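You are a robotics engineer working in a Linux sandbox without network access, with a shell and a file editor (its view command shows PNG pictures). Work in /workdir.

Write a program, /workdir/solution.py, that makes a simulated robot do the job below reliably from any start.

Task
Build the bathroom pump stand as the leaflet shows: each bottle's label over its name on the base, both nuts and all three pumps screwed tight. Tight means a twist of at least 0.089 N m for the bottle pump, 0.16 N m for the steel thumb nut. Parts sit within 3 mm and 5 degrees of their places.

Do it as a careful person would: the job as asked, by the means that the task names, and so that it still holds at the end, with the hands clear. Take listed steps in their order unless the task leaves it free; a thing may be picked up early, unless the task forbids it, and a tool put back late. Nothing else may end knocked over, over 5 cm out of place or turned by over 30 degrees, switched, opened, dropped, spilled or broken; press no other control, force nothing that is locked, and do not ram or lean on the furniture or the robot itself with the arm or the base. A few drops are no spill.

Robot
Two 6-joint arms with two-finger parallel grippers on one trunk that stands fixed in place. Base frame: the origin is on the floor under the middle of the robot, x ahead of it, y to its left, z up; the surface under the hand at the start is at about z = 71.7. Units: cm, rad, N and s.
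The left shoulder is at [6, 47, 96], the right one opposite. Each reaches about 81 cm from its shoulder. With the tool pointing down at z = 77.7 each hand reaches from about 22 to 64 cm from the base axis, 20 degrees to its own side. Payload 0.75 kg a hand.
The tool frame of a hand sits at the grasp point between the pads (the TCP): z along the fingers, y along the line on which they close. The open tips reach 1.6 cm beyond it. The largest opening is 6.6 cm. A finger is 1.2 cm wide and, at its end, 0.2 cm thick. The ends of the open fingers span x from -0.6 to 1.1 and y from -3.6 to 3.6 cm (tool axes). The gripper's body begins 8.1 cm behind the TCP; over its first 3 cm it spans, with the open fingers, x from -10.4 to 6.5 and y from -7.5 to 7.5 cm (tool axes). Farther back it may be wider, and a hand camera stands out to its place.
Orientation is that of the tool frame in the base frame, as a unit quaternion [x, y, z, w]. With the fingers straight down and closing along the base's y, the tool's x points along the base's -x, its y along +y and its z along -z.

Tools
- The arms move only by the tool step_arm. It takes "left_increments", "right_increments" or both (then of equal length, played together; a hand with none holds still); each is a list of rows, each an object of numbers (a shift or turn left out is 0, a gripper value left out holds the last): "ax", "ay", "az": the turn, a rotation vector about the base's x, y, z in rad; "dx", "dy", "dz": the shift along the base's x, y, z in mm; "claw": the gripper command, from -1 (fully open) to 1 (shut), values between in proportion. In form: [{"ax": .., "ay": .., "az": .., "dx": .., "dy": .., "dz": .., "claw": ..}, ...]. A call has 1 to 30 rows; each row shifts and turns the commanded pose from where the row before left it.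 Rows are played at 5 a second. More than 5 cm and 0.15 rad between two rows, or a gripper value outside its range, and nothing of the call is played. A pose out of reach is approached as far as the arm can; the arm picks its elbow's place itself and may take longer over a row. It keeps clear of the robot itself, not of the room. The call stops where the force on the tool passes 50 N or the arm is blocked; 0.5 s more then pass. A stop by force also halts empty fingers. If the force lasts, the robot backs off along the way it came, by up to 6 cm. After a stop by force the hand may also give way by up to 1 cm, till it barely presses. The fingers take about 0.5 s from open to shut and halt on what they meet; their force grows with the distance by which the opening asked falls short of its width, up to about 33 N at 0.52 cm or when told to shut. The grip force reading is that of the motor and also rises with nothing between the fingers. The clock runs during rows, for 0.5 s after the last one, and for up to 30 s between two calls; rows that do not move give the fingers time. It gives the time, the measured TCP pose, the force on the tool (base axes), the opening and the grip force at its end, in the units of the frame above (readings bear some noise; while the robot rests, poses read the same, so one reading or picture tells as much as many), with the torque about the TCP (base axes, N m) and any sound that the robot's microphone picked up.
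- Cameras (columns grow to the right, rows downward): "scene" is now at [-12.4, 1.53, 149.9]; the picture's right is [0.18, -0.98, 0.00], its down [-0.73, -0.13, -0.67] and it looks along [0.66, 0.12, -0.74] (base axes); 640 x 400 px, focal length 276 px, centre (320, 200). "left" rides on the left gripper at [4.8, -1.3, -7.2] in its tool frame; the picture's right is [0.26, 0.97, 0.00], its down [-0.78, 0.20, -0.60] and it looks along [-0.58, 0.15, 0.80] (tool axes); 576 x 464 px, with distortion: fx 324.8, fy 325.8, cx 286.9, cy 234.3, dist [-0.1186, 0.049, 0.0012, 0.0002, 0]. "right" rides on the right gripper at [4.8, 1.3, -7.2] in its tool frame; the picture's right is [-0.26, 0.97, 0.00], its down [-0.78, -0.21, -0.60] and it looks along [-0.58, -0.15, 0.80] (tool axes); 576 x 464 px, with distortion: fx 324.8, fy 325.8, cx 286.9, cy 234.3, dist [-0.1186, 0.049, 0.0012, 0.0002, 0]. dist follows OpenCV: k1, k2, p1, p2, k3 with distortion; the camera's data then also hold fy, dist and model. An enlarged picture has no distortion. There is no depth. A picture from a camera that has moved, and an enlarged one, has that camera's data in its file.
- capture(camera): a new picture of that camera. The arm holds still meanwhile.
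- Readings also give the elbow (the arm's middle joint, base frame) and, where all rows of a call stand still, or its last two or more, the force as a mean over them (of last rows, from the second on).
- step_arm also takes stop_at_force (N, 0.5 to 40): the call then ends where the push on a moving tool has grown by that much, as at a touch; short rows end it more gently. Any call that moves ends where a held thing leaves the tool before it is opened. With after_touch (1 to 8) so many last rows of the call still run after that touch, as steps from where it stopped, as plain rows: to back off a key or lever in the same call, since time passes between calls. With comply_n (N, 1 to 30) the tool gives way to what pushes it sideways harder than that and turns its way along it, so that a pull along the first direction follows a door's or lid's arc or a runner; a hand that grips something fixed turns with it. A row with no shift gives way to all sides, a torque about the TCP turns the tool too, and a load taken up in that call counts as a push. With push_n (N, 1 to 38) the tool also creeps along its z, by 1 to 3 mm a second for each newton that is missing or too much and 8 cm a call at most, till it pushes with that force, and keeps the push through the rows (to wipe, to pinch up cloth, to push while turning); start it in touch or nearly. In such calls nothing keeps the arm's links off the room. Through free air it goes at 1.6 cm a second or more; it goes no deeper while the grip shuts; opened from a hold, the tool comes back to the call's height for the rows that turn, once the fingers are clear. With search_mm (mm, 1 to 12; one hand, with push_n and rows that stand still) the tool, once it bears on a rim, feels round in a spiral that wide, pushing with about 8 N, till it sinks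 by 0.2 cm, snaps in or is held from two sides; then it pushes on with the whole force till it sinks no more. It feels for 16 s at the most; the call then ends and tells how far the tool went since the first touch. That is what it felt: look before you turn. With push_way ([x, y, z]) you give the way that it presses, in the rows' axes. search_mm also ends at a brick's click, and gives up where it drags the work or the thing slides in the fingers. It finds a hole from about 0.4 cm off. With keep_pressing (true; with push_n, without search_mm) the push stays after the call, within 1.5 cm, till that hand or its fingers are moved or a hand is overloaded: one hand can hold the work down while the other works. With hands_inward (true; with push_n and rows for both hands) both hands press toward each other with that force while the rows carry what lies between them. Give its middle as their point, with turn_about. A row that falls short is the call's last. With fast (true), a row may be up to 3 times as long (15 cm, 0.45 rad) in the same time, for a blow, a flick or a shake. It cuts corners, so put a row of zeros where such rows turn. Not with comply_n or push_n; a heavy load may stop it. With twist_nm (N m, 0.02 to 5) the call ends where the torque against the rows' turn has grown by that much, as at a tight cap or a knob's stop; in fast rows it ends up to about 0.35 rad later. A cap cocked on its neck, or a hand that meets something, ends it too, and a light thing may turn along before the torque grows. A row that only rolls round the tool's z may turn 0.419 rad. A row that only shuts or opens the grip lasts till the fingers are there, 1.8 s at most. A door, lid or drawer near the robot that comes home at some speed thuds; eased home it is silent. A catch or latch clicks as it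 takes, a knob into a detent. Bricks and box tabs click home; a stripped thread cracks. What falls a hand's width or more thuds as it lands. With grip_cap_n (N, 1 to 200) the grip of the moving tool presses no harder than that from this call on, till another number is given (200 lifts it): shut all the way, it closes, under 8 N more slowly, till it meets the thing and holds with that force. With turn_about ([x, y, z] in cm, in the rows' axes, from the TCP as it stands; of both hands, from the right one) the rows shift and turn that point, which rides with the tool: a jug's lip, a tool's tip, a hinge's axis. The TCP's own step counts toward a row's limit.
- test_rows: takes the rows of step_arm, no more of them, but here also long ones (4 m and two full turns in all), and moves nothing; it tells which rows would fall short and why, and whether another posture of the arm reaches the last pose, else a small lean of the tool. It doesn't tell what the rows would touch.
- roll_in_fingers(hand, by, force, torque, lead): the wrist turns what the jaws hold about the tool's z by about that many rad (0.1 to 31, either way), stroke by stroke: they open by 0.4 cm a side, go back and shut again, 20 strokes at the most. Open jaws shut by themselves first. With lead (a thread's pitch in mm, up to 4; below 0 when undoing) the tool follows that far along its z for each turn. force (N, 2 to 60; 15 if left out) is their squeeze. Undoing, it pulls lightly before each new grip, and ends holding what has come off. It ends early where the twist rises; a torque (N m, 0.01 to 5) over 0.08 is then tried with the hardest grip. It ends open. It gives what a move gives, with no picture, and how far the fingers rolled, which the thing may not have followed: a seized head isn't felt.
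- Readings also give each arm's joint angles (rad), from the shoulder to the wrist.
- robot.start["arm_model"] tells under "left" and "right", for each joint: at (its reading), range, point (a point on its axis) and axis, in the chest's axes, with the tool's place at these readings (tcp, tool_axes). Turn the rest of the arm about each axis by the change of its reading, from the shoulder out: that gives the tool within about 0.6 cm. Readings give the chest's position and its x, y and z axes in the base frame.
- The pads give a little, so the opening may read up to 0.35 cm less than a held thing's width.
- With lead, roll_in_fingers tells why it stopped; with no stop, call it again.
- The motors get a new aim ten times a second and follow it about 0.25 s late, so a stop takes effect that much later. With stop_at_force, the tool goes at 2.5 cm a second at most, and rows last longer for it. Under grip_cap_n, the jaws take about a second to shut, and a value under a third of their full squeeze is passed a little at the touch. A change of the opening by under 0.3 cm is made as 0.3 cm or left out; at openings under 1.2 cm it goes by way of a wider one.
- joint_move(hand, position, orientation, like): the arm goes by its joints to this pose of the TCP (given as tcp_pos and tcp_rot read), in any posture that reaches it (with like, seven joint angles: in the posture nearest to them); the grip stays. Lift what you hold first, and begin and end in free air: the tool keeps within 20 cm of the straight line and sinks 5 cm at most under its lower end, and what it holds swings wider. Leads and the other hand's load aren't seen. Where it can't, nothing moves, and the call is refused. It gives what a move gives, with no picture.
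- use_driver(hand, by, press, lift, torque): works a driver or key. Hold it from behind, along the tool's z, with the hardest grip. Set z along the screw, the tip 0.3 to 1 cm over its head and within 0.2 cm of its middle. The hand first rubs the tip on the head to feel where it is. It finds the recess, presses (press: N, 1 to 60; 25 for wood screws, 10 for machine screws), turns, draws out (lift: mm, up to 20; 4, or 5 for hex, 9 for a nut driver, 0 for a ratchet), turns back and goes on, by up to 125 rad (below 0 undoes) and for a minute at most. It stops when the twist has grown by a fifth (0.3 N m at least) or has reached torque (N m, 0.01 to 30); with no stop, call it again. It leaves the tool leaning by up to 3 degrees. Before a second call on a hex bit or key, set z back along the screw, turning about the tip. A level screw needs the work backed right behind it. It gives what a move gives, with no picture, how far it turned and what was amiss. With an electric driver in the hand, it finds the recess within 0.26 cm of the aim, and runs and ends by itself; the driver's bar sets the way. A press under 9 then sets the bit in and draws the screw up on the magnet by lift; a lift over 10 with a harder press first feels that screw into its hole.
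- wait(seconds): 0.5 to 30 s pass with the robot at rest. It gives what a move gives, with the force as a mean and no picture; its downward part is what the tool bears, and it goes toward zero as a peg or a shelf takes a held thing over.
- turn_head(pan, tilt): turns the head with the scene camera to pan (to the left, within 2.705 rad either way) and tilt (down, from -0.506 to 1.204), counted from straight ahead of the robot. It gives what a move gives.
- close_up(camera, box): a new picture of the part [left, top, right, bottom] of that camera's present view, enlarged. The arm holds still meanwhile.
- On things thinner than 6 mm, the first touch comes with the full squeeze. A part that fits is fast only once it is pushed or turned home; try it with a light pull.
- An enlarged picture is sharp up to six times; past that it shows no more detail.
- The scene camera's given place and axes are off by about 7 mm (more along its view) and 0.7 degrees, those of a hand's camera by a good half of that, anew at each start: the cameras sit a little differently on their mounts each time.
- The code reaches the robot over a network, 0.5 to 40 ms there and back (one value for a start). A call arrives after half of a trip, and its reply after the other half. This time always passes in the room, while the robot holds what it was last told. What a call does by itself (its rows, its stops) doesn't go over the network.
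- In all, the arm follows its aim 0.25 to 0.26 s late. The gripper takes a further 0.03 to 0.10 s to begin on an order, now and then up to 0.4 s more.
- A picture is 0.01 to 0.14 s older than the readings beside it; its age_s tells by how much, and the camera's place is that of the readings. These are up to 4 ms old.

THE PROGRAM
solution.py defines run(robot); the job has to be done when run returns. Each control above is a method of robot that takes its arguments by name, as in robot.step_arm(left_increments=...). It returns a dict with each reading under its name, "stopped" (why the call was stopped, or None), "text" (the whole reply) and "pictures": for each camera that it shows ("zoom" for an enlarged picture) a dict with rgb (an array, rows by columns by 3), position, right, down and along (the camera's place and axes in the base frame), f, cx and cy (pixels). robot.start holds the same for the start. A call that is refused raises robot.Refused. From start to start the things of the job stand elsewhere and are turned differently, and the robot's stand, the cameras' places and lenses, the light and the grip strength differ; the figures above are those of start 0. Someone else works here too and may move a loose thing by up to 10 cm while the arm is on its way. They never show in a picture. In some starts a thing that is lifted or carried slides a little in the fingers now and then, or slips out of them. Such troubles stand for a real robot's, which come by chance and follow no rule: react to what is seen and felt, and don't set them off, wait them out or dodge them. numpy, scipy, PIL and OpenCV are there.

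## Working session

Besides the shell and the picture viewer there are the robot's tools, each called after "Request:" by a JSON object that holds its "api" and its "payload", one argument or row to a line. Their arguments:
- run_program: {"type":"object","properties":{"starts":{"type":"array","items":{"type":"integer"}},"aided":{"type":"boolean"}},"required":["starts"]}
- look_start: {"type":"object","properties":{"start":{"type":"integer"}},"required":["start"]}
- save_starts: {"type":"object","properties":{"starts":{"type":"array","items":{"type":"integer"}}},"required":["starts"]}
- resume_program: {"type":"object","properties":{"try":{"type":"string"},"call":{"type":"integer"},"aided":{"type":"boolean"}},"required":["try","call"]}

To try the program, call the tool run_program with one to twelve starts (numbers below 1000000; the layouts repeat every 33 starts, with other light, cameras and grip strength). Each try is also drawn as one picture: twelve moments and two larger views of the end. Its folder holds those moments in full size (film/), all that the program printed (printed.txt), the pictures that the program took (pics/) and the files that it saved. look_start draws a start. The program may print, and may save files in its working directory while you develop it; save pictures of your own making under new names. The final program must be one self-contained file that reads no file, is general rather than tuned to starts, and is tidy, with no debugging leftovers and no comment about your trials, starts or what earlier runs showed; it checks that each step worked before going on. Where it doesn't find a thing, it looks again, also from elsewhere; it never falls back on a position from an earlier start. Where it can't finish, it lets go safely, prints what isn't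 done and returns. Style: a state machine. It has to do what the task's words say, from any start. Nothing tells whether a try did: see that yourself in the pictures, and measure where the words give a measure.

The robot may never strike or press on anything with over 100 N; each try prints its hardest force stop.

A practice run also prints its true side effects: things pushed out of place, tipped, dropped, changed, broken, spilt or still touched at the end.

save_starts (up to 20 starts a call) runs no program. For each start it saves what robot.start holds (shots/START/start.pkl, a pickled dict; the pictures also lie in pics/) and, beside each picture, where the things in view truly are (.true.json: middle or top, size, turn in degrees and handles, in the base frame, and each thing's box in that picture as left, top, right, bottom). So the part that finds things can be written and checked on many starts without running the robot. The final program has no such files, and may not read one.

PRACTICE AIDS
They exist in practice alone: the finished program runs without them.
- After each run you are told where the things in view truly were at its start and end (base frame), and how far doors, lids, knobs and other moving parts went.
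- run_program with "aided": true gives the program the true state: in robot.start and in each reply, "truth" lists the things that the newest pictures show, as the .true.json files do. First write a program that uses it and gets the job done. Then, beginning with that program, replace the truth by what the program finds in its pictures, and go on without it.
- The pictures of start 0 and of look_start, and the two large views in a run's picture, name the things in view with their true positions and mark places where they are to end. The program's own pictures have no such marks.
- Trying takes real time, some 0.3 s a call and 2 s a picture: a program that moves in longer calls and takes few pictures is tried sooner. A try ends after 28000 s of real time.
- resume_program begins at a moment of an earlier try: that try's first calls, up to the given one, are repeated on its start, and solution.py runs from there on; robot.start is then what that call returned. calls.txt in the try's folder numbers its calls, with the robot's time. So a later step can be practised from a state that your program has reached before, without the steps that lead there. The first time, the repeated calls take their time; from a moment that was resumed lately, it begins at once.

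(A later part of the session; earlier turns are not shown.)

```bash
cd /workdir && head -c 29000 src/h_eyes.py
```

```text
class Driver:
    """Moves the arms along planned ways, one at a time while the other is parked."""

    PADS, LEEWAY = shift(PAD_X / 2, 0, 1), np.array([0.04, 0.04, 0.11, 0.025, 0.025, 0.025])

    def __init__(self, rig, planner):
        self.rig, self.planner = rig, planner

    @staticmethod
    def pass_through(arm, tool, offsets):
        """Goes straight from one shift of this tool pose to the next."""
        corners, path = [arm.tool] + [pose(offset) @ tool for offset in offsets], []
        for a, b in zip(corners, corners[1:]):
            path += path[-1:] + arm.line(a, b, np.clip(norm(b[:3, 3] - a[:3, 3]) / 4, 0.6, 1.8))
        arm.follow(path)

    def get_clear(self, arm):
        obstacles = self.planner.world.solids(arm.load and arm.load.thing)
        if self.planner.room(arm, arm.q, arm.opening, obstacles, load=arm.load) < 0.6 * FREE:
            self.pass_through(arm, arm.tool, self.planner.escape(arm) or [3 * unit(UP - arm.tool[:3, 2])])

    def park(self, arm):
        if np.abs(arm.q - PARK).max() > 0.2:
            self._travel(arm, PARK)

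    def travel(self, arm, q):
        for other in self.rig.arms:
            if other is not arm:
                self.park(other)
        self._travel(arm, q)

    def _travel(self, arm, q):
        self.get_clear(arm)
        postures = q is not None and (self.planner.travel(arm, q) or self.planner.travel(arm, q, 1.8))
        if not postures:
            raise Mishap("the arm finds no free way")
        arm.glide(postures)

    def reach(self, arm, tool, way):
        """Leads the open hand in along its way, to this tool pose."""
        near = unit(way[0]) * min(2.5, norm(way[0]))
        if norm(way[0]) > 3.5:
            self.pass_through(arm, tool, [near])
        arm.steer(self.PADS, pose(near) @ tool @ self.PADS, self.LEEWAY * (1, 1, 3, 1, 1, 1), 0.18, 3)
        arm.follow(arm.line(arm.tool, pose(0.04 * near) @ tool, 0.7), free=False)
        short = norm(arm.tool[:3, 3] - tool[:3, 3])
        arm.take_stock()
        if short > 0.6:
            arm.follow(arm.line(arm.tool, nudged(arm.tool, 0.6 / short * difference(tool, arm.tool)), 0.3), free=False)
            if norm(arm.tool[:3, 3] - tool[:3, 3]) > short - 0.2:
                arm.forget_command()
                raise Mishap("the fingers have met something")
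            arm.take_stock()
        arm.steer(self.PADS, tool @ self.PADS, self.LEEWAY, 0.1, 4)


# ---------------------------------------------------------------------------------------------
# Looking for things and at them
# ---------------------------------------------------------------------------------------------

def warmth(colours):
    """How much more red than blue these colours are."""
    colours = np.asarray(colours)
    return np.median((colours[:, 0] - colours[:, 2]) / (colours[:, 0] + colours[:, 2] + 10))


def lettering(view, face, others):
    """How strongly a bottle's face shows lines of print, or None if the view doesn't show it well."""
    x, z = np.meshgrid(np.linspace(-1.55, 1.55, 40), np.linspace(8.0, 3.6, 56))
    points = put(face, np.stack([x, np.full_like(x, -BOTTLE_HALF), z], -1))
    if unit(points[28, 20] - view.eye) @ face[:3, 1] < 0.3 or not view.shows(points[::5, ::13].reshape(-1, 3), others).all():
        return None
    light = cv2.blur(np.log(view.sample(view.project(points)).sum(2) + 30), (7, 1))
    return np.sqrt(np.mean(cv2.morphologyEx(light, cv2.MORPH_BLACKHAT, np.ones((11, 1))) ** 2))


def spout_evidence(where, view, others):
    """How much a view speaks for, or against, the straight edges of a pump's spout at this pose."""
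    axis = put(where, spaced((0, -1.2, SPOUT_Z), (0, -2.7, SPOUT_Z), 0.1))
    across = np.cross(where[:3, 1], unit(view.eye - axis[0]))
    tip = put(where, (0, 0.35 - SPOUT_END, SPOUT_Z)) + np.outer(np.linspace(-0.2, 0.2, 5), unit(across))
    total, others = 0, others + [PUMP_BODY.solid.at(where)]
    for line, outward, weight in ((axis, unit(across), 1), (axis, -unit(across), 1), (tip, -where[:3, 1], 0.5)):
        shown = view.shows(line + 0.4 * outward, others)
        if shown.sum() > 2:
            strip = np.log(view.sample(view.project(line[shown, None] + np.outer(np.arange(0.2, 0.57, 0.04), outward))) + 20)
            rise = strip[:, 2:] - strip[:, :-2]
            sharpness = norm(rise.mean(0), axis=1).max() / (norm(rise.std(0), axis=1).mean() + 0.03)
            total += weight * shown.mean() * norm(across) * (sharpness - 1.5) / (sharpness + 0.75)
    return total


def spout_turn(where, views, others, trust=0.0):
    """The pump's pose turned about its axis to where the views show the spout; trust speaks for no turn."""
    return where @ turn_z(max(np.arange(-52, 53) * 0.06, key=lambda angle: trust * np.exp(-30 * angle ** 2)
                              + sum(spout_evidence(where @ turn_z(angle), view, others) for view in views)))


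class Eyes:
    """Takes pictures, and keeps the world up to date with what they show."""

    def __init__(self, rig, world, driver):
        self.rig, self.world, self.driver, self.planner = rig, world, driver, driver.planner
        self.lenses = rig.robot.start["pictures"]
        self.scene_reading, self.scene_error = camera_pose(self.lenses["scene"]), EYE
        self.overview, self.refuted, self.stand_seen, self.drift = None, [], None, None

    def turn_head(self, tilt):
        self.rig.call("turn_head", pan=0.0, tilt=tilt)
        self.scene_reading = camera_pose(self.rig.call("capture", camera="scene")["pictures"]["scene"])

    def _enlarge(self, name, middle, share):
        size = np.array(self.lenses[name]["rgb"].shape[1::-1])
        low = np.clip(middle - share * size / 2, 0, (1 - share) * size)
        box = np.r_[low, np.minimum(low + share * size, size)].tolist()
        return self.rig.call("close_up", camera=name, box=box)["pictures"]["zoom"]

    def _picture(self, name, camera, points, margin):
        """A picture that shows these points as large as is of use."""
        whole = View(self.lenses[name], camera)
        pixels, scale = np.clip(whole.project(points), 0, whole.size), whole.f / norm(points.mean(0) - whole.eye)
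        share = ((np.ptp(pixels, axis=0) + 2 * margin * scale) / whole.size).max()
        return self._enlarge(name, (pixels.min(0) + pixels.max(0)) / 2, min(1.0, max(share, scale / 45, 1 / 6)))

    def _arms(self):
        """The arms' solids, which hide things from the scene camera."""
        return [solid for arm in self.rig.arms for solid in
                arm.parts(arm.q, arm.opening) + [FOREARM_SOLID.at(arm.frames(arm.q)[0] @ turn_y(0.2))]]

    def hand(self, arm, points, margin=2.5):
        camera = arm.camera(arm.q)
        return View(self._picture(arm.side, camera, points, margin), camera, arm.parts(arm.q, arm.opening)[:1])

    def scene(self, points, margin=2.5):
        camera = self.scene_reading @ self.scene_error
        return View(self._picture("scene", camera, points, margin), camera, self._arms())

    def survey(self):
        """One fine picture of the whole table, put together from enlarged parts."""
        whole = View(self.lenses["scene"], self.scene_reading @ self.scene_error)
        pixels = whole.project(box_corners((*ZONE[0], self.world.table), (*ZONE[1], self.world.table + 14)))
        low, high = np.clip([pixels.min(0), pixels.max(0)], 0, whole.size)
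        share = whole.f / 900
        tile = share * whole.size
        columns, rows = (spaced([a + t / 2], [b - t / 2], 0.85 * t)[:, 0] for a, b, t in zip(low, high, tile))
        parts = [self._enlarge("scene", np.array([x, y]), share) for y in rows for x in columns]
        self.overview = View(stitch(parts), whole.camera, self._arms())
        return self.overview

    def look_at(self, points, distance, others, wish, arms=None, margin=2.5, room=3.0):
        """Brings a hand's camera to where it sees these points; gives its view, or None."""
        for arm in arms or sorted(self.rig.arms, key=lambda a: norm(a.shoulder - points.mean(0))):
            q = self.planner.viewpoint(arm, points, distance, others, wish, room)
            if q is not None:
                self.driver.travel(arm, q)
                return self.hand(arm, points, margin)
        return None

    def _search(self, thing, rests, views, zone, count=8, demand=1.0):
        """Fits the thing wherever the views suggest it; gives the credible poses, the best first."""
        kind, world = thing.kind, self.world
        shape, members = world.stand() if thing is world.base else (kind.sketch, [thing])
        others = world.solids(*members, *(world.mounted if thing is world.base else []))
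        rivals = [t for t in world.things if t.solid and t not in members and t.slot is None
                  and {t.kind.name, kind.name} != {"nut", "pump"}]
        twins, found = [t for t in rivals if t.kind is kind and thing in world.pumps], []
        charts = [Chart(view, zone, world.table, others) for view in views]
        fits = [(score, Fit(shape, where, views, kind.spread(where), 0.5, others))
                for score, where in candidates(CREASED_BOTTLE if shape is BOTTLE else shape, rests, charts, count)]
        for rank, (score, fit) in enumerate(sorted(fits, key=lambda pair: -pair[0] - pair[1].quality)):
            if rank < 3 and fit.quality > 0.3:
                fit = refitted(fit, shape, views, kind.spread(fit.pose), others)
            shown = fit.count / max(1, sum(len(shape.outline(fit.pose, view.camera)[0]) for view in views))
            solid = shape.solid.at(fit.pose)
            if (fit.quality > demand * kind.quality + 0.2 * max(0, 0.7 - shown) and shown > 0.3
                    and not any(solid.clashes(t.solid) for t in rivals)
                    and not any(solid.hides(t.solid.cores, views[0].eye).mean() > 0.45 for t in twins)
                    and self._is_new(thing, fit.pose, self.refuted)):
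                found.append((score + fit.quality, fit.pose))
        return [where for _, where in sorted(found, key=lambda pair: -pair[0])]

    def _is_new(self, thing, where, refuted=()):
        """Tells whether a pose is neither that of a thing of the same kind nor one that has been refuted."""
        taken = [(t.kind, t.pose) for t in self.world.parts if t.solid and t is not thing] + list(refuted)
        return not any(kind is thing.kind and norm(difference(where, other)) < 1.5 for kind, other in taken)

    def _adopt(self, thing, where):
        """Takes a newly found pose; what looks alike from both sides keeps about its last heading."""
        if thing.last_pose is not None and thing.kind.name in ("base", "holder"):
            where = max((where, where @ turn_z(PI)), key=lambda m: np.sum(m[:3, :3] * thing.last_pose[:3, :3]))
        thing.set_pose(where)
        if thing is self.world.base:
            self.stand_seen = levelled(where)
            self.world.move(thing, self.stand_seen)
        if thing is self.world.plate and abs(where[2, 3] - self.world.table - REST_HEIGHT) < 0.7:
            self.world.rest = REST.solid.at(where @ shift(z=-REST_HEIGHT))

    def find(self, view, things, zone=ZONE):
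        """Searches a view for those of these things that are lost; at last a weak likeness does for large ones."""
        small = [t for t in things if t in self.world.nuts + self.world.pumps]
        large = [t for t in things if t not in small]
        for group, demand, sought in ((0, 1, large), (1, 1, large), (0, 0.8, large), (0, 1, small), (1, 1, small)):
            failed, lost = set(), [t for t in sought if t.pose is None and group < len(t.kind.rests)]
            while any(t.kind not in failed for t in lost):
                thing = next(t for t in lost if t.kind not in failed)
                found = self._search(thing, thing.kind.rests[group], [view], zone, demand=demand)
                lost.remove(thing)
                if found:
                    self._adopt(thing, found[0])
                    failed.clear()
                else:
                    failed.add(thing.kind)
                    lost.append(thing)

    def _find_on_stand(self):
        """Looks in the nearest slot for each lost part that was last seen over the stand."""
        world = self.world
        for thing in world.parts:
            if thing.pose is None and thing.last_pose is not None and world.on_stand(thing.last_pose):
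                guess = min((world.base.pose @ slot for slot in world.slots(thing)[0]),
                            key=lambda where: norm(difference(where, thing.last_pose)))
                seen = self._fit_mounted(thing, guess, [self.scene(thing.kind.shape.solid.at(guess).points)])
                if seen is not None and self._is_new(thing, seen, self.refuted):
                    thing.set_pose(seen)

    def review(self):
        """Looks over the table: drops what is no longer there, finds what is lost, notes where it is bare."""
        world, view = self.world, self.survey()
        if world.base.solid and not self._track_stand(view):
            world.base.lose()
        held = [arm.load.thing for arm in self.rig.arms if arm.load]
        for thing in [t for t in [world.holder, world.leaflet] + world.loose if t.solid and t not in held]:
            shape = thing.kind.sketch
            fit = Fit(shape, thing.pose, [view], (0.4, 0.4, 0.1, 0.02, 0.02, 0.03), 0.7, world.solids(thing))
            if fit.count > 0.5 * len(shape.outline(thing.pose, view.camera)[0]):
                if fit.quality < 0.6 * thing.kind.quality or norm(difference(fit.pose, thing.pose)) > 1.0:
                    thing.lose()
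        if world.base.solid:
            self._find_on_stand()
        self.find(view, world.things)
        points = world.grid + UP * world.table
        shown = view.shows(points, world.solids())
        world.unseen = np.where(view.shows(points + UP, world.solids()), 0.1, 1.0)
        if world.base.solid:
            tints = view.look_up(points[shown]) + 1
            tints /= tints.sum(1, keepdims=True)
            near = norm(points[shown] - world.base.pose[:3, 3], axis=1).argsort()[:250]
            world.bare[shown] |= norm(tints - np.median(tints[near], 0), axis=1) < 0.025

    def explore(self, thing):
        """Looks with a hand's camera where a lost thing is most likely to be hidden."""
        world = self.world
        points, solids = world.grid + UP * (world.table + 1), world.solids()
        anchor = next((t.last_pose[:3, 3] for t in (thing, world.holder, world.base) if t.last_pose is not None),
                      points.mean(0))
        outside = np.min([solid.distance(points) for solid in solids], 0) > 0.3
        weight = world.unseen * outside * np.exp(-norm(points - anchor, axis=1) / 14)
        heaps = cv2.GaussianBlur(weight.reshape(world.grid_shape), (0, 0), 2.5).ravel()
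        middle = points[(heaps * weight ** 0.2).argmax()]
        wanted = norm(points - middle, axis=1) < 9
        wanted &= weight > 0.3 * weight[wanted].max()
        world.unseen[wanted] *= 0.4
        view = self.look_at(points[wanted], 33, solids, lambda toward, _: 2 * (1 - toward[..., 2]), margin=12)
        if view:
            world.unseen[view.shows(points, solids, 40) & (norm(points - middle, axis=1) < 14)] *= 0.1
            self.find(view, world.things, (middle[:2] - 20, middle[:2] + 20))

    def _locate(self, thing, views):
        """Finds the exact pose of a thing that is near where it was thought; tells whether it is there."""
        kind, others, on_stand = thing.kind, self.world.solids(thing), self.world.on_stand(thing.pose)
        seen = self._fit_mounted(thing, thing.pose, views) if on_stand else None
        if seen is not None:
            thing.set_pose(seen)
            return True
        fits = [Fit(kind.sketch, thing.pose, views, LOOSE if on_stand else kind.spread(thing.pose), 0.8, others)]
        for rests in kind.rests:
            if max(fit.quality for fit in fits) > kind.quality + 0.12:
                break
            found = self._search(thing, rests, views[:2], (thing.pose[:2, 3] - 6, thing.pose[:2, 3] + 6), 4, 0.85)
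            found.sort(key=lambda where: norm(where[:3, 3] - thing.pose[:3, 3]) // 2.5)
            fits += [Fit(kind.sketch, where, views, kind.spread(where), 0.3, others) for where in found[:1]]
        fit = max(fits, key=lambda f: f.quality)
        if fit.quality < 0.85 * kind.quality or not self._is_new(thing, fit.pose):
            return False
        if kind.name == "pump":
            fit = Fit(PUMP, spout_turn(fit.pose, views, others), views, LOOSE, 0.2, others)
        self._adopt(thing, fit.pose)
        return True

    def _read_label(self, bottle, views):
        """Turns the bottle's pose to its label; gives the faces that are still in question."""
        faces, others = [bottle.pose @ turn for turn in turned(EYE, 2 * PI, PI / 2)], self.world.solids(bottle)
        band = np.vstack([put(face, [(x, -BOTTLE_HALF, z) for x in (-1.2, 0, 1.2) for z in (9.3, 10.2)]) for face in faces])
        colours = [colour for view in views for colour in view.look_up(band, self.world.solids())]
        bottle.warmth = warmth(colours) if colours else bottle.warmth
        readings = [[mark for mark in (lettering(view, face, others) for view in views) if mark is not None] for face in faces]
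        marks = np.array([np.mean(reading) if reading else np.nan for reading in readings])
        open_faces = [face for face, mark in zip(faces, marks) if not mark < 0.025]
        if np.nan_to_num(marks).max() > 0.045 or not np.isnan(marks).any():
            open_faces = [faces[np.nanargmax(marks)]]
        bottle.set_pose(open_faces[0])
        bottle.front_known = len(open_faces) == 1
        return [] if bottle.front_known else open_faces

    def examine(self, thing):
        """Looks at a thing closely from two or more sides, and loses it if it isn't there."""
        world, views = self.world, []
        faces = [thing.pose @ turn for turn in turned(EYE, 2 * PI, PI / 2)] if thing in world.bottles else []

        def wish(toward, _):
            cost = 1.5 * np.abs(toward[..., 2] - 0.85)
            for earlier in views:
                apart = norm(toward - unit(earlier.eye - thing.solid.points.mean(0)), axis=-1)
                cost = cost + 7 * np.clip(1 - apart / 0.7, 0, 1)
            return cost - sum(1.5 * (toward @ face[:3, 1] < -0.4) for face in faces)

        while len(views) < (5 if faces else 2):
            points = thing.solid.points[::len(thing.solid.points) // 40]
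            view = self.look_at(points, thing.kind.distance, world.solids(thing), wish)
            views += [view] if view else []
            if (len(views) > 1 or not view) and not self._locate(thing, views or [self.scene(points)]):
                self.refuted.append((thing.kind, thing.pose))
                thing.lose()
                return
            if len(views) > 1 and thing in world.bottles:
                faces = self._read_label(thing, views)
            if not view:
                break
        thing.examined = True
        if world.holder.solid and thing is not world.holder:
            self.adjust(world.holder, views, (0.4, 0.4, 0.2, 0.003, 0.003, 0.02), 60)

    def adjust(self, thing, views, spread, least=15):
        """Corrects a thing's pose a little; tells False if it should show in these views and doesn't."""
        fit = Fit(thing.kind.shape, thing.pose, views, spread, 0.5, self.world.solids(thing))
        if fit.count >= least and fit.quality > 0.8 * thing.kind.quality:
            self._adopt(thing, fit.pose)
            return True
        return fit.count < least

    def _track_stand(self, view):
        """Follows the stand in a view of the scene camera; tells False if it should show and doesn't."""
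        shape, members = self.world.stand()
        others, fits = self.world.solids(*members), []
        last = shift(z=self.world.table - self.stand_seen[2, 3]) @ self.stand_seen
        for x, y in ((0, 0), (0.7, 0), (-0.7, 0), (0, 0.7), (0, -0.7)):
            fits.append(Fit(shape, last @ shift(x, y), [view], (1, 1, 0.003, 1e-4, 1e-4, 0.08), 0.6, others))
            if fits[0].count < 90:
                return True
            if fits[0].quality > 0.66:
                break
        fit = max(fits, key=lambda f: f.quality)
        if fit.quality > 0.48:
            self._adopt(self.world.base, fit.pose)
        return fit.quality > 0.48

    def see_stand(self, arm, spot):
        """Finds where the stand is for this arm, above all at this spot; gives both cameras' views."""
        world, load = self.world, arm.load and arm.load.thing
        if load:
            world.move(load, arm.tool @ inv(arm.load.grasp.tool))
        if not (self.drift and self.drift.holds_for(arm)):
            self.drift = Drift(arm)
        points = FINISHED_STAND.at(world.base.pose).points
        far, near = self.scene(np.vstack([points, load.solid.points]) if load else points, 0.5), self.hand(arm, points, 20)
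        if not self._track_stand(far):
            raise Mishap("the stand isn't where it was")
        seen, (shape, members) = self.stand_seen, world.stand()
        fit = Fit(shape, nudged(seen, self.drift.nudge), [near], (0.15, 0.15, 0.05, 0.002, 0.002, 0.006), 0.45,
                  world.solids(*members), spot)
        if fit.count > 15 and fit.quality > 0.5:
            self.drift.add(seen, fit, difference(fit.pose, seen), spot, (0.04, 0.04, 0.08, 0.01, 0.01, 0.004))
        if load:
            guess = seen @ inv(nudged(seen, self.drift.nudge)) @ load.pose
            pivot = pose((guess @ arm.load.grasp.tool @ Driver.PADS)[:3, 3])
            fit = Fit(load.kind.shape, guess, [far], (0.2, 0.2, 0.03, 0.008, 0.008, 0.01), 0.45, world.solids(load), pivot)
            if fit.count > 15 and fit.quality > 0.6:
                self.drift.add(seen, fit, difference(load.pose, fit.pose), spot, (0.05, 0.05, 0.08, 0.03, 0.03, 0.004))
        world.move(world.base, nudged(seen, self.drift.nudge))
        far.camera = world.base.pose @ inv(seen) @ far.camera
        return [near, far]

    def _fit_mounted(self, thing, guess, views):
        """The pose of a part that should be on the stand, or None if it isn't there."""
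        others, spread = self.world.solids(thing), (0.15, 0.15, 0.3, 0.03, 0.03, 0.08)
        if thing in self.world.pumps:
            foot = shift(z=self.world.table - guess[2, 3]) @ levelled(guess)
            starts = [guess] + [foot @ shift(z=PUMP_SEAT + rise) for rise in (0, PUMP_TRAVEL)]
            starts += [foot @ turn @ shift(0, -0.2, SEAT + BOTTLE_TOP + 0.1) @ turn_x(0.12) @ turn.T
                       for turn in turned(EYE, 2 * PI, PI / 4)]
            fits = [Fit(PUMP_BODY, start, views, (*spread[:5], 0.001), 0.4, others) for start in starts]
            guess = spout_turn(max(fits, key=lambda f: f.quality + 0.05 * (f is fits[0])).pose, views, others, 0.6)
        fit = Fit(thing.kind.shape, guess, views, spread, 0.3 if thing in self.world.pumps else 0.4, others)
        return fit.pose if fit.quality > 0.75 * thing.kind.quality else None

    def see_mounted(self, arm, thing):
        local = inv(self.world.base.pose) @ thing.pose
        views = self.see_stand(arm, thing.pose)
        return self._fit_mounted(thing, self.world.base.pose @ local, views)

    def misplaced(self):
        """The mounted parts that the scene camera doesn't find in their places."""
        views = [self.scene(FINISHED_STAND.at(self.world.base.pose).points, 0.5)]
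        seen = {thing: self._fit_mounted(thing, thing.pose, views) for thing in self.world.mounted}
        return [thing for thing, where in seen.items() if where is None or self.world.slot_at(thing, where) is None]

    def see_load(self, arm):
        """Finds how the thing in the hand sits in the fingers."""
        (thing, grasp, *_), tool = arm.load, arm.tool
        if not arm.holds:
            raise Mishap(f"the {thing.name} has left the fingers")
        self.world.move(thing, tool @ inv(grasp.tool))
        kind, others, pads = thing.kind, self.world.solids(thing), tool @ Driver.PADS
        view, best = self.hand(arm, thing.solid.points, 1.0), None
        for slip, tilt in ((0, 0), (0.7, 0), (0, 0.15), (0, -0.15), (0.5, 0.3), (0.5, -0.3), (0, 0.5), (0, -0.5)):
            guess = shift(z=-slip) @ pads @ turn_y(tilt) @ inv(pads) @ thing.pose
            fit = Fit(kind.shape, guess, [view], (0.3, 0.1, 0.3, 0.02, 0.06, 0.03), 0.5, others, pads)
            if best is None or fit.quality > max(best.quality + 0.12, 0.9 * kind.quality):
                best = fit
            if best.quality > kind.quality:
                break
        if best.quality < 0.55 * kind.quality:
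            raise Mishap(f"the {thing.name} sits oddly in the fingers")
        if thing in self.world.pumps:
            fit = Fit(PUMP, best.pose, [self.scene(thing.solid.points)], (0.4, 0.4, 0.4, 0.015, 0.08, 0.015), 0.8,
                      others, pads)
            if fit.quality > 0.5 and fit.count > 35:
                best.pose = nudged(pads, difference(fit.pose, best.pose) * (0, 0, 0, 1, 1, 1)) @ inv(pads) @ best.pose
        self.world.move(thing, best.pose)
        arm.load = arm.load._replace(grasp=grasp._replace(tool=inv(thing.pose) @ tool))

    def calibrate(self):
        """Finds the errors of arms and cameras from sights of the base; tells whether they agree."""
        world, free = self.world, (3, 3, 3, 0.15, 0.15, 0.15)
        for arm in self.rig.arms:
            arm.set_errors(np.zeros(len(ERROR_SPREAD)))
        calibration, views = Calibration(self.rig.arms, levelled(world.base.pose)), []
        points, others = world.base.solid.points[::25], world.solids(world.base)
        for arm in self.rig.arms:
            postures = []

            def wish(toward, joints):
                apart = [norm((joints - q) * (1.5, 1, 1, 1.2, 1, 0.5), axis=-1) for q in postures]
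                return 6 * np.clip(0.68 - toward[..., 2], 0, 1) - 4 * np.min(apart + [0 * joints[..., 0] + 1.3], 0)

            while len(postures) < 12 and sum(sight[0] is arm for sight in calibration.sights) < 8:
                view = self.look_at(points, 36, others, wish, [arm], 5, 6)
                if not view:
                    return False
                postures.append(arm.q)
                zone = calibration.base[:2, 3] - 9, calibration.base[:2, 3] + 9
                rests = turned(pose(axes=calibration.base[:3, :3]) @ turn_z(-0.21), 0.45, 0.03)
                starts = [calibration.base] + [m for _, m in candidates(BASE, rests, [Chart(view, zone, world.table)], 3)]
                fit = max((Fit(BASE, start, [view], free, 1.3) for start in starts), key=lambda f: f.quality)
                if fit.quality > 0.55:
                    calibration.sights.append(calibration.sight(arm, arm.reading, view, fit))
                    views.append((view, fit.pose))
                    calibration.update()
            self.driver.park(arm)
        fit = Fit(BASE, world.base.pose, [self.scene(points)], free, 0.5, others)
        if (len(views) < 12 or np.median(norm(calibration.misfits(), axis=1)) > 4 or fit.quality < 0.5
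                or norm(np.cross(unit(fit.pose[:3, 3] - self.overview.eye), world.base.pose[:3, 3] - fit.pose[:3, 3])) > 0.3):
            return False
        self._correct_scene(fit, calibration.base)
        for thing in world.things:
            thing.lose()
        world.table, world.rest = calibration.base[2, 3], None
        self.stand_seen = calibration.base @ self._read_base(views)
        world.base.set_pose(self.stand_seen)
        return True

    def _correct_scene(self, fit, truth):
        """Corrects the scene camera's pose so that what it saw as this fit lies at its true pose."""
        camera = self.scene_reading @ self.scene_error
        slope = lever(camera, pose(fit.pose[:3, 3]))
        weight = 0.1 * slope.T @ fit.information
        prior = np.diag(1 / np.square([0.7, 0.7, 0.9, 0.012, 0.012, 0.012]))
        change = np.linalg.solve(weight @ slope + prior, weight @ difference(truth, fit.pose))
        self.scene_error = inv(self.scene_reading) @ nudged(camera, change)

    def _read_base(self, views):
        """Reads the coloured names, which lie in the pockets' back halves; gives the turn to the base's front."""
        def tint(x, y):
            strip = spaced((x - 1.7, y, POCKET_FLOOR + 0.05), (x + 1.7, y, POCKET_FLOOR + 0.05), 0.3)
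            return warmth([colour for view, where in views
                           for colour in view.look_up(put(where, strip), [BASE.solid.at(where)])] or [np.ones(3)])

        places = np.array([-POCKET_PITCH, 0, POCKET_PITCH])
        tints = {side: [tint(side * x, side * 1.5) for x in places] for side in (1, -1)}
        side = max(tints, key=lambda key: np.ptp(tints[key]))
        self.world.pockets = list(places[np.argsort(tints[side])])
        return turn_z(0 if side == 1 else PI)
```

```bash
cd /workdir && tail -c +29001 src/h_eyes.py
```

```text
(no output)
```

```bash
cd /workdir && cat src/i_job.py
```

```text
# ---------------------------------------------------------------------------------------------
# The job, as a state machine
# ---------------------------------------------------------------------------------------------

State = enum.Enum("State", "START CALIBRATE REVIEW CHOOSE EXPLORE EXAMINE GRASP CARRY SEAT SET_DOWN RELEASE "
                           "GRIP LIFT TURN RECOVER PUT_BACK INSPECT GIVE_UP FINISH END")

# A narrow place on a part's way into the stand: the z of the part's end that has to enter it, and
# the heights over the slot at which the part is aimed, to which it is led, and below which it is in.
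Gate = collections.namedtuple("Gate", "end above into within")
GATES = {"bottle": [Gate(0, 2.3, 0.5, 1.05), Gate(0, 1.0, -0.3, 0.45)],
         "plate": [Gate(0, 2.75, 1.5, 2.0), Gate(0, 2.0, 0.8, 1.3), Gate(0, 1.0, -0.3, 0.45)],
         "nut": [Gate(0, 1.2, -0.1, 0.5)],
         "pump": [Gate(TUBE_END, 10.9, 9.3, 9.85), Gate(TUBE_END, 9.2, 7.6, 8.2), Gate(-2.2, 3.3, 1.7, 2.3),
                  Gate(0, 1.2, -0.3, 0.35)]}
LEEWAYS = {"bottle": np.array([0.02, 0.02, 0.2, 0.03, 0.03, 0.012]),
           "plate": np.array([0.02, 0.02, 0.2, 0.02, 0.02, 0.004]),
           "nut": np.array([0.02, 0.02, 0.15, 0.03, 0.03, 0.3]),
           "pump": np.array([0.04, 0.04, 0.2, 0.015, 0.015, 0.3]),
           "holder": np.array([0.1, 0.1, 0.15, 0.012, 0.012, 0.03])}

# A thread: the z of its seat, its pitch, the turn that it takes at least, the twist that counts as
# tight and the one that is aimed at; the height, width, force and directions of the grip.
Thread = collections.namedtuple("Thread", "seat pitch run tight aim height width force closings")
THREADS = {"nut": Thread(NUT_SEAT, 0.1, 34.0, 0.16, 0.26, 2.05, 2 * NUT_RADIUS, 200, np.arange(24) * PI / 12),
           "pump": Thread(PUMP_SEAT, 0.4, 10.5, 0.089, 0.18, 2.35, 2 * COLLAR_RADIUS, 14, (-PI / 2, PI / 2))}
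# A pump is tight after two full turns and this much more.
SPOUT_LEAD = 0.03


def anywhere(_):
    return True


class Job:
    """Each state is a method that does one step, checks it, and gives the next state."""

    def __init__(self, robot):
        self.rig = Rig(robot)
        self.world = World(self.rig.arms[0].shoulder[2])
        self.planner = Planner(self.rig.arms, self.world)
        self.driver = Driver(self.rig, self.planner)
        self.eyes = Eyes(self.rig, self.world, self.driver)
        self.thing = self.pick = self.place = self.aside = None
        self.span, self.offset = (0, 0), EYE
        self.tries = collections.Counter()
        self.calibrated = self.given_up = False

    def run(self, state=State.START):
        while state is not State.END:
            self.tries[state] += 1
            try:
                state = getattr(self, state.name.lower())()
            except (Mishap, self.rig.robot.Refused) as trouble:
                print(f"{state.name.lower()}: {trouble}")
                state = State.RECOVER

    def start(self):
        """Takes the arms out of the scene camera's sight."""
        for arm in self.rig.arms:
            self.driver.park(arm)
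        self.eyes.turn_head(0.95 if self.tries[State.START] % 2 else 1.05)
        return State.CALIBRATE if self.tries[State.START] < 5 else State.GIVE_UP

    def calibrate(self):
        world = self.world
        large = [world.leaflet, world.holder, world.base, world.plate] + world.bottles
        for thing in large:
            thing.lose()
        self.eyes.find(self.eyes.survey(), large)
        for _ in range(4):
            if world.base.pose is None:
                self.eyes.explore(world.base)
        self.calibrated = world.base.pose is not None and self.eyes.calibrate()
        return State.REVIEW if self.calibrated else State.START

    def review(self):
        self.eyes.review()
        return State.CHOOSE

    def choose(self):
        """Picks what to do next, keeping to the leaflet's order."""
        world = self.world
        step = next(([t for t in step if not t.done] for step in world.steps if not all(t.done for t in step)), [])
        if self.given_up or not step:
            step = [world.holder] if world.holder_away else []
        if not step:
            return State.FINISH if self.given_up else State.INSPECT
        lost = [t for t in [world.base] + step + [world.holder] + world.parts if t.pose is None]
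        if lost and self.tries[State.EXPLORE] < 8 or world.base in lost:
            return self._seek(lost[0])
        if self.tries[State.CHOOSE] > 250:
            return State.GIVE_UP
        self.thing = next((t for t in step if t.slot is not None), None)
        if self.thing:
            return State.GRIP
        strangers = [t for t in world.loose + [world.holder] if t.solid and not t.examined]
        if strangers and not self.given_up:
            hands = [arm.tool[:3, 3] for arm in self.rig.arms]
            self.thing = min(strangers, key=lambda t: norm(hands - t.pose[:3, 3], axis=1).min())
            return State.EXAMINE
        if step[0] in world.bottles:
            state = self._sort_bottles(step) or self._make_room()
            if state:
                return state
        known = sorted((t for t in step if t.solid), key=lambda t: norm(t.pose[:3, 3] - world.base.pose[:3, 3]))
        for bold, thing in itertools.product((False, True), known):
            state = self._fetch(thing, bold=bold) or (not bold and self._clear_for(known) if thing is known[-1] else None)
            if state:
                return state
        return self._seek(lost[0]) if len(known) < len(step) else State.GIVE_UP

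    def _seek(self, thing):
        self.thing = thing
        return State.EXPLORE if self.tries[State.EXPLORE] < 45 else State.GIVE_UP

    def _sort_bottles(self, bottles):
        """Tells the loose bottles apart by their colours, once all are found."""
        for bottle in bottles:
            if bottle.pose is None:
                return self._seek(bottle)
        for bottle, found in zip(bottles, sorted((dict(vars(b)) for b in bottles), key=lambda b: b["warmth"])):
            vars(bottle).update(found, name=bottle.name)
        return None

    def _make_room(self):
        """Takes away the small parts that the growing stand would put out of reach."""
        world = self.world
        for thing in world.nuts + world.pumps:
            if thing.solid and thing.solid.gap(world.base.solid, 14) < 14 and not self._stays_in_reach(thing, thing.pose):
                state = self._fetch(thing, functools.partial(self._stays_in_reach, thing)) or self._clear_for([thing])
                if state:
                    return state
        return None

    def _stays_in_reach(self, thing, where):
        others = [t for t in self.world.loose + [self.world.holder] if t is not thing]
        with self.world.supposing([(thing, where)], others, finished=thing in self.world.nuts + self.world.pumps):
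            return self.planner.can_take(thing)

    def _fetch(self, thing, aside=None, bold=False):
        """Plans to bring a thing to its slot, or to a place that aside accepts; gives the state to go on with."""
        if thing.moves > 7:
            return None
        if not thing.front_known:
            aside = aside or (lambda where: where[2, 2] > 0.9)
        route = self.planner.route(thing, aside=aside, bold=bold)
        if route:
            self.thing, self.aside, (self.pick, self.place) = thing, aside, route
        return route and State.GRASP

    def _clear_for(self, things, depth=2):
        """Plans to move something that keeps the hands from one of these things."""
        def frees(thing, blocker, others, where):
            with self.world.supposing([(blocker, where)], others):
                free = self.planner.can_take(thing)
            return free and self._stays_in_reach(blocker, where)

        stuck = []
        for thing in things:
            blockers = self.planner.blockers(thing)
            for blocker in blockers:
                others = [t for t in blockers if t is not blocker]
                state = self._fetch(blocker, functools.partial(frees, thing, blocker, others))
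                if state:
                    return state
            stuck += [t for t in blockers if t not in stuck + things]
        return self._clear_for(stuck, depth - 1) if stuck and depth else None

    def explore(self):
        """Seeks a lost thing: by turns with the arms out of the scene camera's sight, and with a hand."""
        if self.tries[State.EXPLORE] % 9 == 0:
            self.eyes.refuted.clear()
            return State.RECOVER
        self.eyes.explore(self.thing)
        return State.CHOOSE

    def examine(self):
        thing, world = self.thing, self.world
        self.eyes.examine(thing)
        if thing.pose is None:
            raise Mishap(f"the {thing.kind.name} isn't where it was thought")
        slot = world.slot_at(thing, thing.pose) if thing in world.parts else None
        if slot is not None:
            world.mount(thing, slot)
        return State.CHOOSE

    def grasp(self):
        thing, (arm, grasp, _, _, opening, empty_way, loaded_way, _) = self.thing, self.pick
        self.driver.get_clear(arm)
        arm.set_opening(opening)
        self.driver.travel(arm, arm.solve(pose(empty_way[-1]) @ thing.pose @ grasp.tool))
        if not self.eyes.adjust(thing, [self.eyes.hand(arm, thing.solid.points)], (0.25, 0.25, 0.06, 0.015, 0.015, 0.03)):
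            thing.doubt()
            raise Mishap(f"the {thing.name} isn't where it was")
        if thing is self.world.holder and self.world.holder_home is None:
            self.world.holder_home = thing.pose
        thing.moves += 1
        for other in [t for t in self.world.loose if t.solid.gap(thing.solid, 1.5) < 1.5]:
            other.examined = False
        self.driver.reach(arm, thing.pose @ grasp.tool, empty_way)
        self._take_hold()
        self.driver.pass_through(arm, arm.tool, loaded_way)
        return State.CARRY

    def _take_hold(self):
        thing, arm, grasp = self.thing, self.pick.arm, self.pick.grasp
        held = grasp._replace(tool=inv(thing.pose) @ arm.tool)
        arm.set_opening(0, grip_cap_n=200)
        if not -0.45 < arm.opening - grasp.width < 0.25 or arm.opening < 0.08:
            arm.set_opening(self.pick.opening)
            raise Mishap(f"the fingers didn't close on the {thing.name}")
        arm.load = Load(thing, held, self.world.body(thing), thing.pose)

    def _replan(self, arm):
        """Looks at the load, and plans its place anew if it sits otherwise than planned; tells if it did."""
        self.eyes.see_load(arm)
        if self.place and norm(difference(arm.load.grasp.tool, self.place.grasp.tool) * (1, 1, 1, 5, 5, 5)) < 0.6:
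            return False
        route = (self.planner.route(self.thing, arm, self.aside, bold=True)
                 or self.planner.route(self.thing, arm, anywhere, bold=True))
        if not route:
            raise Mishap(f"there is no place for the {self.thing.name}")
        self.place = route[1]
        return True

    def carry(self):
        arm = self.pick.arm
        self._replan(arm)
        where, way = self.place.where, self.place.loaded_way
        for grasp in (arm.load.grasp, self.place.grasp):
            q = arm.solve(pose(way[-1]) @ where @ grasp.tool)
            if q is not None:
                break
        self.driver.travel(arm, q)
        if self._replan(arm):
            return State.CARRY
        return State.SET_DOWN if self.place.slot is None or self.thing is self.world.holder else State.SEAT

    def set_down(self):
        arm, where, leeway = self.place.arm, self.place.where, LEEWAYS["holder"]
        held = inv(arm.load.grasp.tool)
        self.driver.pass_through(arm, where @ inv(held), self.place.loaded_way[:1])
        arm.steer(held, shift(z=0.5) @ where, leeway, 0.4, 3)
        if arm.press(held, shift(z=-0.1) @ where, leeway)[2, 3] > where[2, 3] + 0.6:
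            raise Mishap(f"the {self.thing.name} doesn't reach the table")
        return State.RELEASE

    def seat(self):
        """Leads the part through one narrow place after another; where it hangs, lifts it and aims anew."""
        arm, gates, misses, aimed = self.place.arm, GATES[self.thing.kind.name], 0, False
        self.offset = EYE
        self.eyes.see_stand(arm, self.place.where)
        self.driver.pass_through(arm, self._slot() @ arm.load.grasp.tool, self.place.loaded_way[:1])
        while self._height() > gates[-1].within:
            gate = next(gate for gate in gates if self._height() > gate.within)
            if not aimed:
                self._aim(gate)
            aimed = self._lower(gate.end, gate.into) < gate.within or (misses % 3 == 2 and self._feel_in() < gate.within)
            if not aimed:
                misses += 1
                if misses > 11:
                    raise Mishap(f"the {self.thing.name} doesn't go in")
                self._lower(gate.end, gate.above + 0.2)
                arm.take_stock()
                self.offset = pose(put(turn_z(2.4 * misses), (0.12 * (misses > 2), 0, 0)))
        if self._height() > 0.2:
            self._lower(0, gates[-1].into - 0.15)
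        return State.RELEASE

    def _slot(self):
        return self.world.base.pose @ self.offset @ self.place.slot

    def _height(self):
        """How high the part in the hand is over its slot."""
        arm = self.place.arm
        return (arm.tool @ inv(arm.load.grasp.tool))[2, 3] - self._slot()[2, 3]

    def _aim(self, gate):
        arm, aim = self.place.arm, shift(z=gate.end + gate.above)
        self.eyes.see_load(arm)
        self.eyes.see_stand(arm, self._slot() @ aim)
        arm.steer(inv(arm.load.grasp.tool) @ shift(z=gate.end), self._slot() @ aim, LEEWAYS[self.thing.kind.name], 0.08, 5)

    def _lower(self, end, height):
        arm, leeway = self.place.arm, LEEWAYS[self.thing.kind.name]
        arm.press(inv(arm.load.grasp.tool) @ shift(z=end), self._slot() @ shift(z=end + height), leeway)
        return self._height()

    def _feel_in(self):
        """Lets the hand feel round for the opening under a light push."""
        arm = self.place.arm
        self.rig.call("step_arm", **{arm.side + "_increments": [{"dx": 0.0}] * 2}, push_n=5, search_mm=3,
                      push_way=[0, 0, -1])
        arm.forget_command()
        return self._height()

    def release(self):
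        """Lets go, draws back, and sees whether the thing stays where it was put."""
        thing, world, arm = self.thing, self.world, self.place.arm
        mounts = self.place.slot is not None and thing is not world.holder
        world.move(thing, world.base.pose @ self.place.slot if mounts else self.place.where)
        if mounts and thing in world.pumps:
            thing.set_pose(pose(thing.pose[:3, 3], levelled(arm.tool @ inv(arm.load.grasp.tool))[:3, :3]))
        for other in [thing] + (world.riders() if thing is world.holder else []):
            other.doubt()
        arm.load, thing.twisted = None, 0.0
        arm.set_opening(self.place.opening)
        self.driver.pass_through(arm, arm.tool, self.place.empty_way)
        if not (mounts and self._still_mounted(arm)):
            return State.EXAMINE
        return State.REVIEW if thing.done else State.GRIP

    def _still_mounted(self, arm):
        """Looks at the part on the stand and notes how it sits; tells whether it is in its place."""
        seen = self.eyes.see_mounted(arm, self.thing)
        slot = None if seen is None else self.world.slot_at(self.thing, seen)
        if slot is None:
            self.thing.doubt()
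            return False
        self.world.mount(self.thing, slot)
        self.thing.set_pose(pose(seen[:3, 3], self.thing.pose[:3, :3]))
        return True

    def _turns_to_front(self):
        """The turns that would aim the spout of a pump that has to be set on anew; else nothing."""
        thing = self.thing
        turn = wrap(heading(thing.slot[:3, 0]) - SPOUT_LEAD)
        amiss = abs(turn) > 0.045 and not thing.twisted and self.tries[State.LIFT, thing] < 6
        return [turn, turn - 2 * PI * np.sign(turn)] if thing in self.world.pumps and (amiss or is_perched(thing.slot)) else []

    def grip(self):
        """Brings the open fingers down round a nut or a pump's collar."""
        thing, turns = self.thing, self._turns_to_front()
        found = self.planner.stroke(thing, THREADS[thing.kind.name], turns or [2 * PI], 1.6 if turns else 0)
        self.tries[thing] += 1
        if not found or self.tries[thing] > 40:
            self.tries[State.LIFT, thing] += 6
            return State.GRIP if turns and self.tries[thing] < 40 else State.GIVE_UP
        self.place, self.span = found
        arm, grasp, way = self.place.arm, self.place.grasp, self.place.empty_way
        self.driver.get_clear(arm)
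        if abs(arm.opening - self.place.opening) > 0.3:
            arm.set_opening(self.place.opening)
        self.driver.travel(arm, arm.solve(pose(way[-1]) @ thing.pose @ grasp.tool))
        if not self._still_mounted(arm):
            raise Mishap(f"the {thing.name} isn't on its thread")
        if norm(difference(self.place.slot, thing.slot)[3:]) > 0.2 or bool(turns) != bool(self._turns_to_front()):
            return State.GRIP
        if not turns and (arm.idle_torque is None or not thing.twisted):
            arm.feel_idling()
        self.place = self.place._replace(where=pose(thing.pose[:3, 3], self.place.where[:3, :3]))
        self.driver.reach(arm, self.place.where @ grasp.tool, way)
        return State.LIFT if turns else State.TURN

    def lift(self):
        """Lifts a pump's collar off its neck and turns it so that the spout will end at the front."""
        thing, world, arm, turns = self.thing, self.world, self.place.arm, np.array(self._turns_to_front())
        angles = np.clip(turns, *self.span)
        angle = angles[(np.abs(turns - angles) + 0.1 * np.abs(turns)).argmin()]
        x = min(world.pockets, key=lambda pocket: abs(pocket - thing.slot[0, 3]))
        slot = shift(x, 0, PUMP_SEAT + PUMP_TRAVEL) @ turn_z(heading(thing.slot[:3, 0]))
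        self.tries[State.LIFT, thing] += 1
        self.pick = self.place = self.place._replace(slot=slot)
        self._take_hold()
        thing.doubt()
        self.offset, stand = EYE, self.eyes.stand_seen
        height = self._lower(0, 1.7)
        self.eyes.see_stand(arm, self._slot())
        if height < 0.9 or norm(difference(self.eyes.stand_seen, stand)) > 0.4:
            self.tries[State.LIFT, thing] += 3
            self._lower(0, 0)
            return State.RELEASE
        arm.take_stock()
        arm.twist(inv(arm.load.grasp.tool), angle)
        self.place = self.place._replace(slot=slot @ turn_z(-angle), where=self._slot() @ turn_z(-angle))
        return State.SEAT

    def turn(self):
        """One stroke: grips, turns clockwise as far as the wrist goes or till it is tight, and lets go."""
        thing, thread, arm = self.thing, THREADS[self.thing.kind.name], self.place.arm
        held, leeway, forth = inv(self.place.grasp.tool), LEEWAYS["nut"], self.span[1]
        arm.set_opening(0, grip_cap_n=200 if thing.twisted > 1.6 * thread.run else thread.force)
        if abs(arm.opening - thread.width) > 0.35:
            thing.doubt()
            raise Mishap(f"the fingers didn't close on the {thing.name}")
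        arm.press(held, shift(z=-0.25 if thing.twisted < thread.run / 2 else -0.05) @ arm.tool @ held, leeway)
        angle, stopped = self._screw(held, forth)
        sunk = min(thing.slot[2, 3] - thread.seat, thread.pitch * angle / (2 * PI))
        self.world.mount(thing, shift(z=-sunk) @ thing.slot @ turn_z(-angle))
        arm.set_opening(self.place.opening)
        if thing in self.world.nuts and not stopped and thing.twisted < 1.4 * thread.run:
            arm.twist(held, -angle)
            arm.take_stock()
            self.place = self.place._replace(where=shift(z=-sunk) @ self.place.where)
            arm.steer(held @ shift(z=1), self.place.where @ shift(z=1), leeway * (1, 1, 0.8, 1, 1, 0.1), 0.1, 3)
            return State.TURN
        self.driver.pass_through(arm, arm.tool, self.planner.escape(arm) or [5 * UP])
        if not self._still_mounted(arm):
            raise Mishap(f"the {thing.name} has left its thread")
        thing.tight = thing.tight and thing.slot[2, 3] - thread.seat < (0.45 if thing.twisted > thread.run else 0.3)
        if thing.twisted > 3 * thread.run and not thing.tight:
            return State.GIVE_UP
        return State.REVIEW if thing.tight else State.GRIP

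    def _screw(self, held, room):
        """Turns in ever smaller steps as the seat comes near; gives the turn, and whether the part has stopped."""
        thing, thread, arm = self.thing, THREADS[self.thing.kind.name], self.place.arm
        twists, angle = [0.0] * 6, 0.0
        while room - angle > 0.05:
            step = min(room - angle, 0.07 if twists[-1] > 0.08 else np.clip(thread.run - thing.twisted, 0.2, 1.2))
            twists.append(arm.twist(held, step) - arm.idle_torque)
            angle, thing.twisted = angle + step, thing.twisted + step
            reached = min(twists[-2:]) > thread.aim or twists[-1] > thread.aim + 0.06
            if reached or min(twists[-6:]) > 0.1 or arm.opening < thread.width - 0.35:
                thing.tight = reached or np.mean(sorted(twists)[-3:]) > thread.tight + 0.05
                return angle, True
        return angle, False

    def recover(self):
        """After a mishap: tries again with what is held, or puts it down; takes empty hands out of the way."""
        for arm in self.rig.arms:
            if arm.holds and self.thing in self.world.pumps and self._is_in_bottle(arm):
                return State.RELEASE
            if arm.holds:
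                self.tries[self.thing, self.thing.moves] += 1
                tries = self.tries[self.thing, self.thing.moves]
                if tries < 3:
                    self.driver.get_clear(arm)
                    self.world.move(self.thing, arm.tool @ inv(arm.load.grasp.tool))
                    self.eyes.review()
                    self.place, self.aside = None, self.aside or (anywhere if tries > 1 else None)
                    if self.world.base.solid and (tries == 1 or self.thing is not self.world.plate):
                        return State.CARRY
                if tries < 6:
                    return State.PUT_BACK
            if arm.load:
                arm.load = None
                self.thing.lose()
            if arm.opening < FULL_OPENING - 0.3 and self.rig.reply[arm.side + "_grip_force"] > 5:
                arm.set_opening(arm.opening + 1.2)
        if self.tries[State.RECOVER] > 60:
            return State.FINISH
        for arm in self.rig.arms:
            self.driver.park(arm)
        return State.REVIEW if self.calibrated else State.START

    def _is_in_bottle(self, arm):
        aimed = self.place and self.place.slot is not None and self.world.base.solid
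        return aimed and self.world.on_stand(arm.tool @ inv(arm.load.grasp.tool)) and self._height() < 2.3

    def put_back(self):
        """Takes the hand back to where it gripped, and as far down as its load allows."""
        arm, way = self.pick.arm, self.pick.loaded_way
        where = self.pick.where @ self.pick.grasp.tool @ inv(arm.load.grasp.tool)
        sag = arm.load.body.at(self.pick.where).low[2] - arm.load.body.at(where).low[2]
        self.place = self.pick._replace(where=shift(z=max(sag, 0)) @ where, slot=None)
        tool = self.place.where @ arm.load.grasp.tool
        self.driver.travel(arm, arm.solve(pose(way[-1]) @ tool))
        self.driver.pass_through(arm, tool, [way[0], 0.1 * UP])
        return State.RELEASE

    def inspect(self):
        """With the hands clear, sees whether every part is still in its place."""
        for arm in self.rig.arms:
            self.driver.park(arm)
        self.eyes.review()
        for thing in self.eyes.misplaced() if self.world.base.solid else []:
            self.tries[State.INSPECT, thing] += 1
            if self.tries[State.INSPECT, thing] < 2:
                thing.doubt()
        finished = all(t.done for t in self.world.parts) and not self.world.holder_away
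        return State.FINISH if finished else State.CHOOSE

    def give_up(self):
        if self.given_up or not self.calibrated:
            return State.FINISH
        self.given_up = True
        return State.CHOOSE

    def finish(self):
        for arm in self.rig.arms:
            with contextlib.suppress(Mishap, self.rig.robot.Refused):
                self.driver.park(arm)
        undone = [f"the {t.name} isn't {'in place' if t.slot is None else 'tight'}" for t in self.world.parts if not t.done]
        if self.world.holder_away:
            undone.append("the holder isn't back in its place")
        print("Not done: " + "; ".join(undone) if undone else "The pump stand is built.")
        return State.END


def run(robot):
    Job(robot).run()
```

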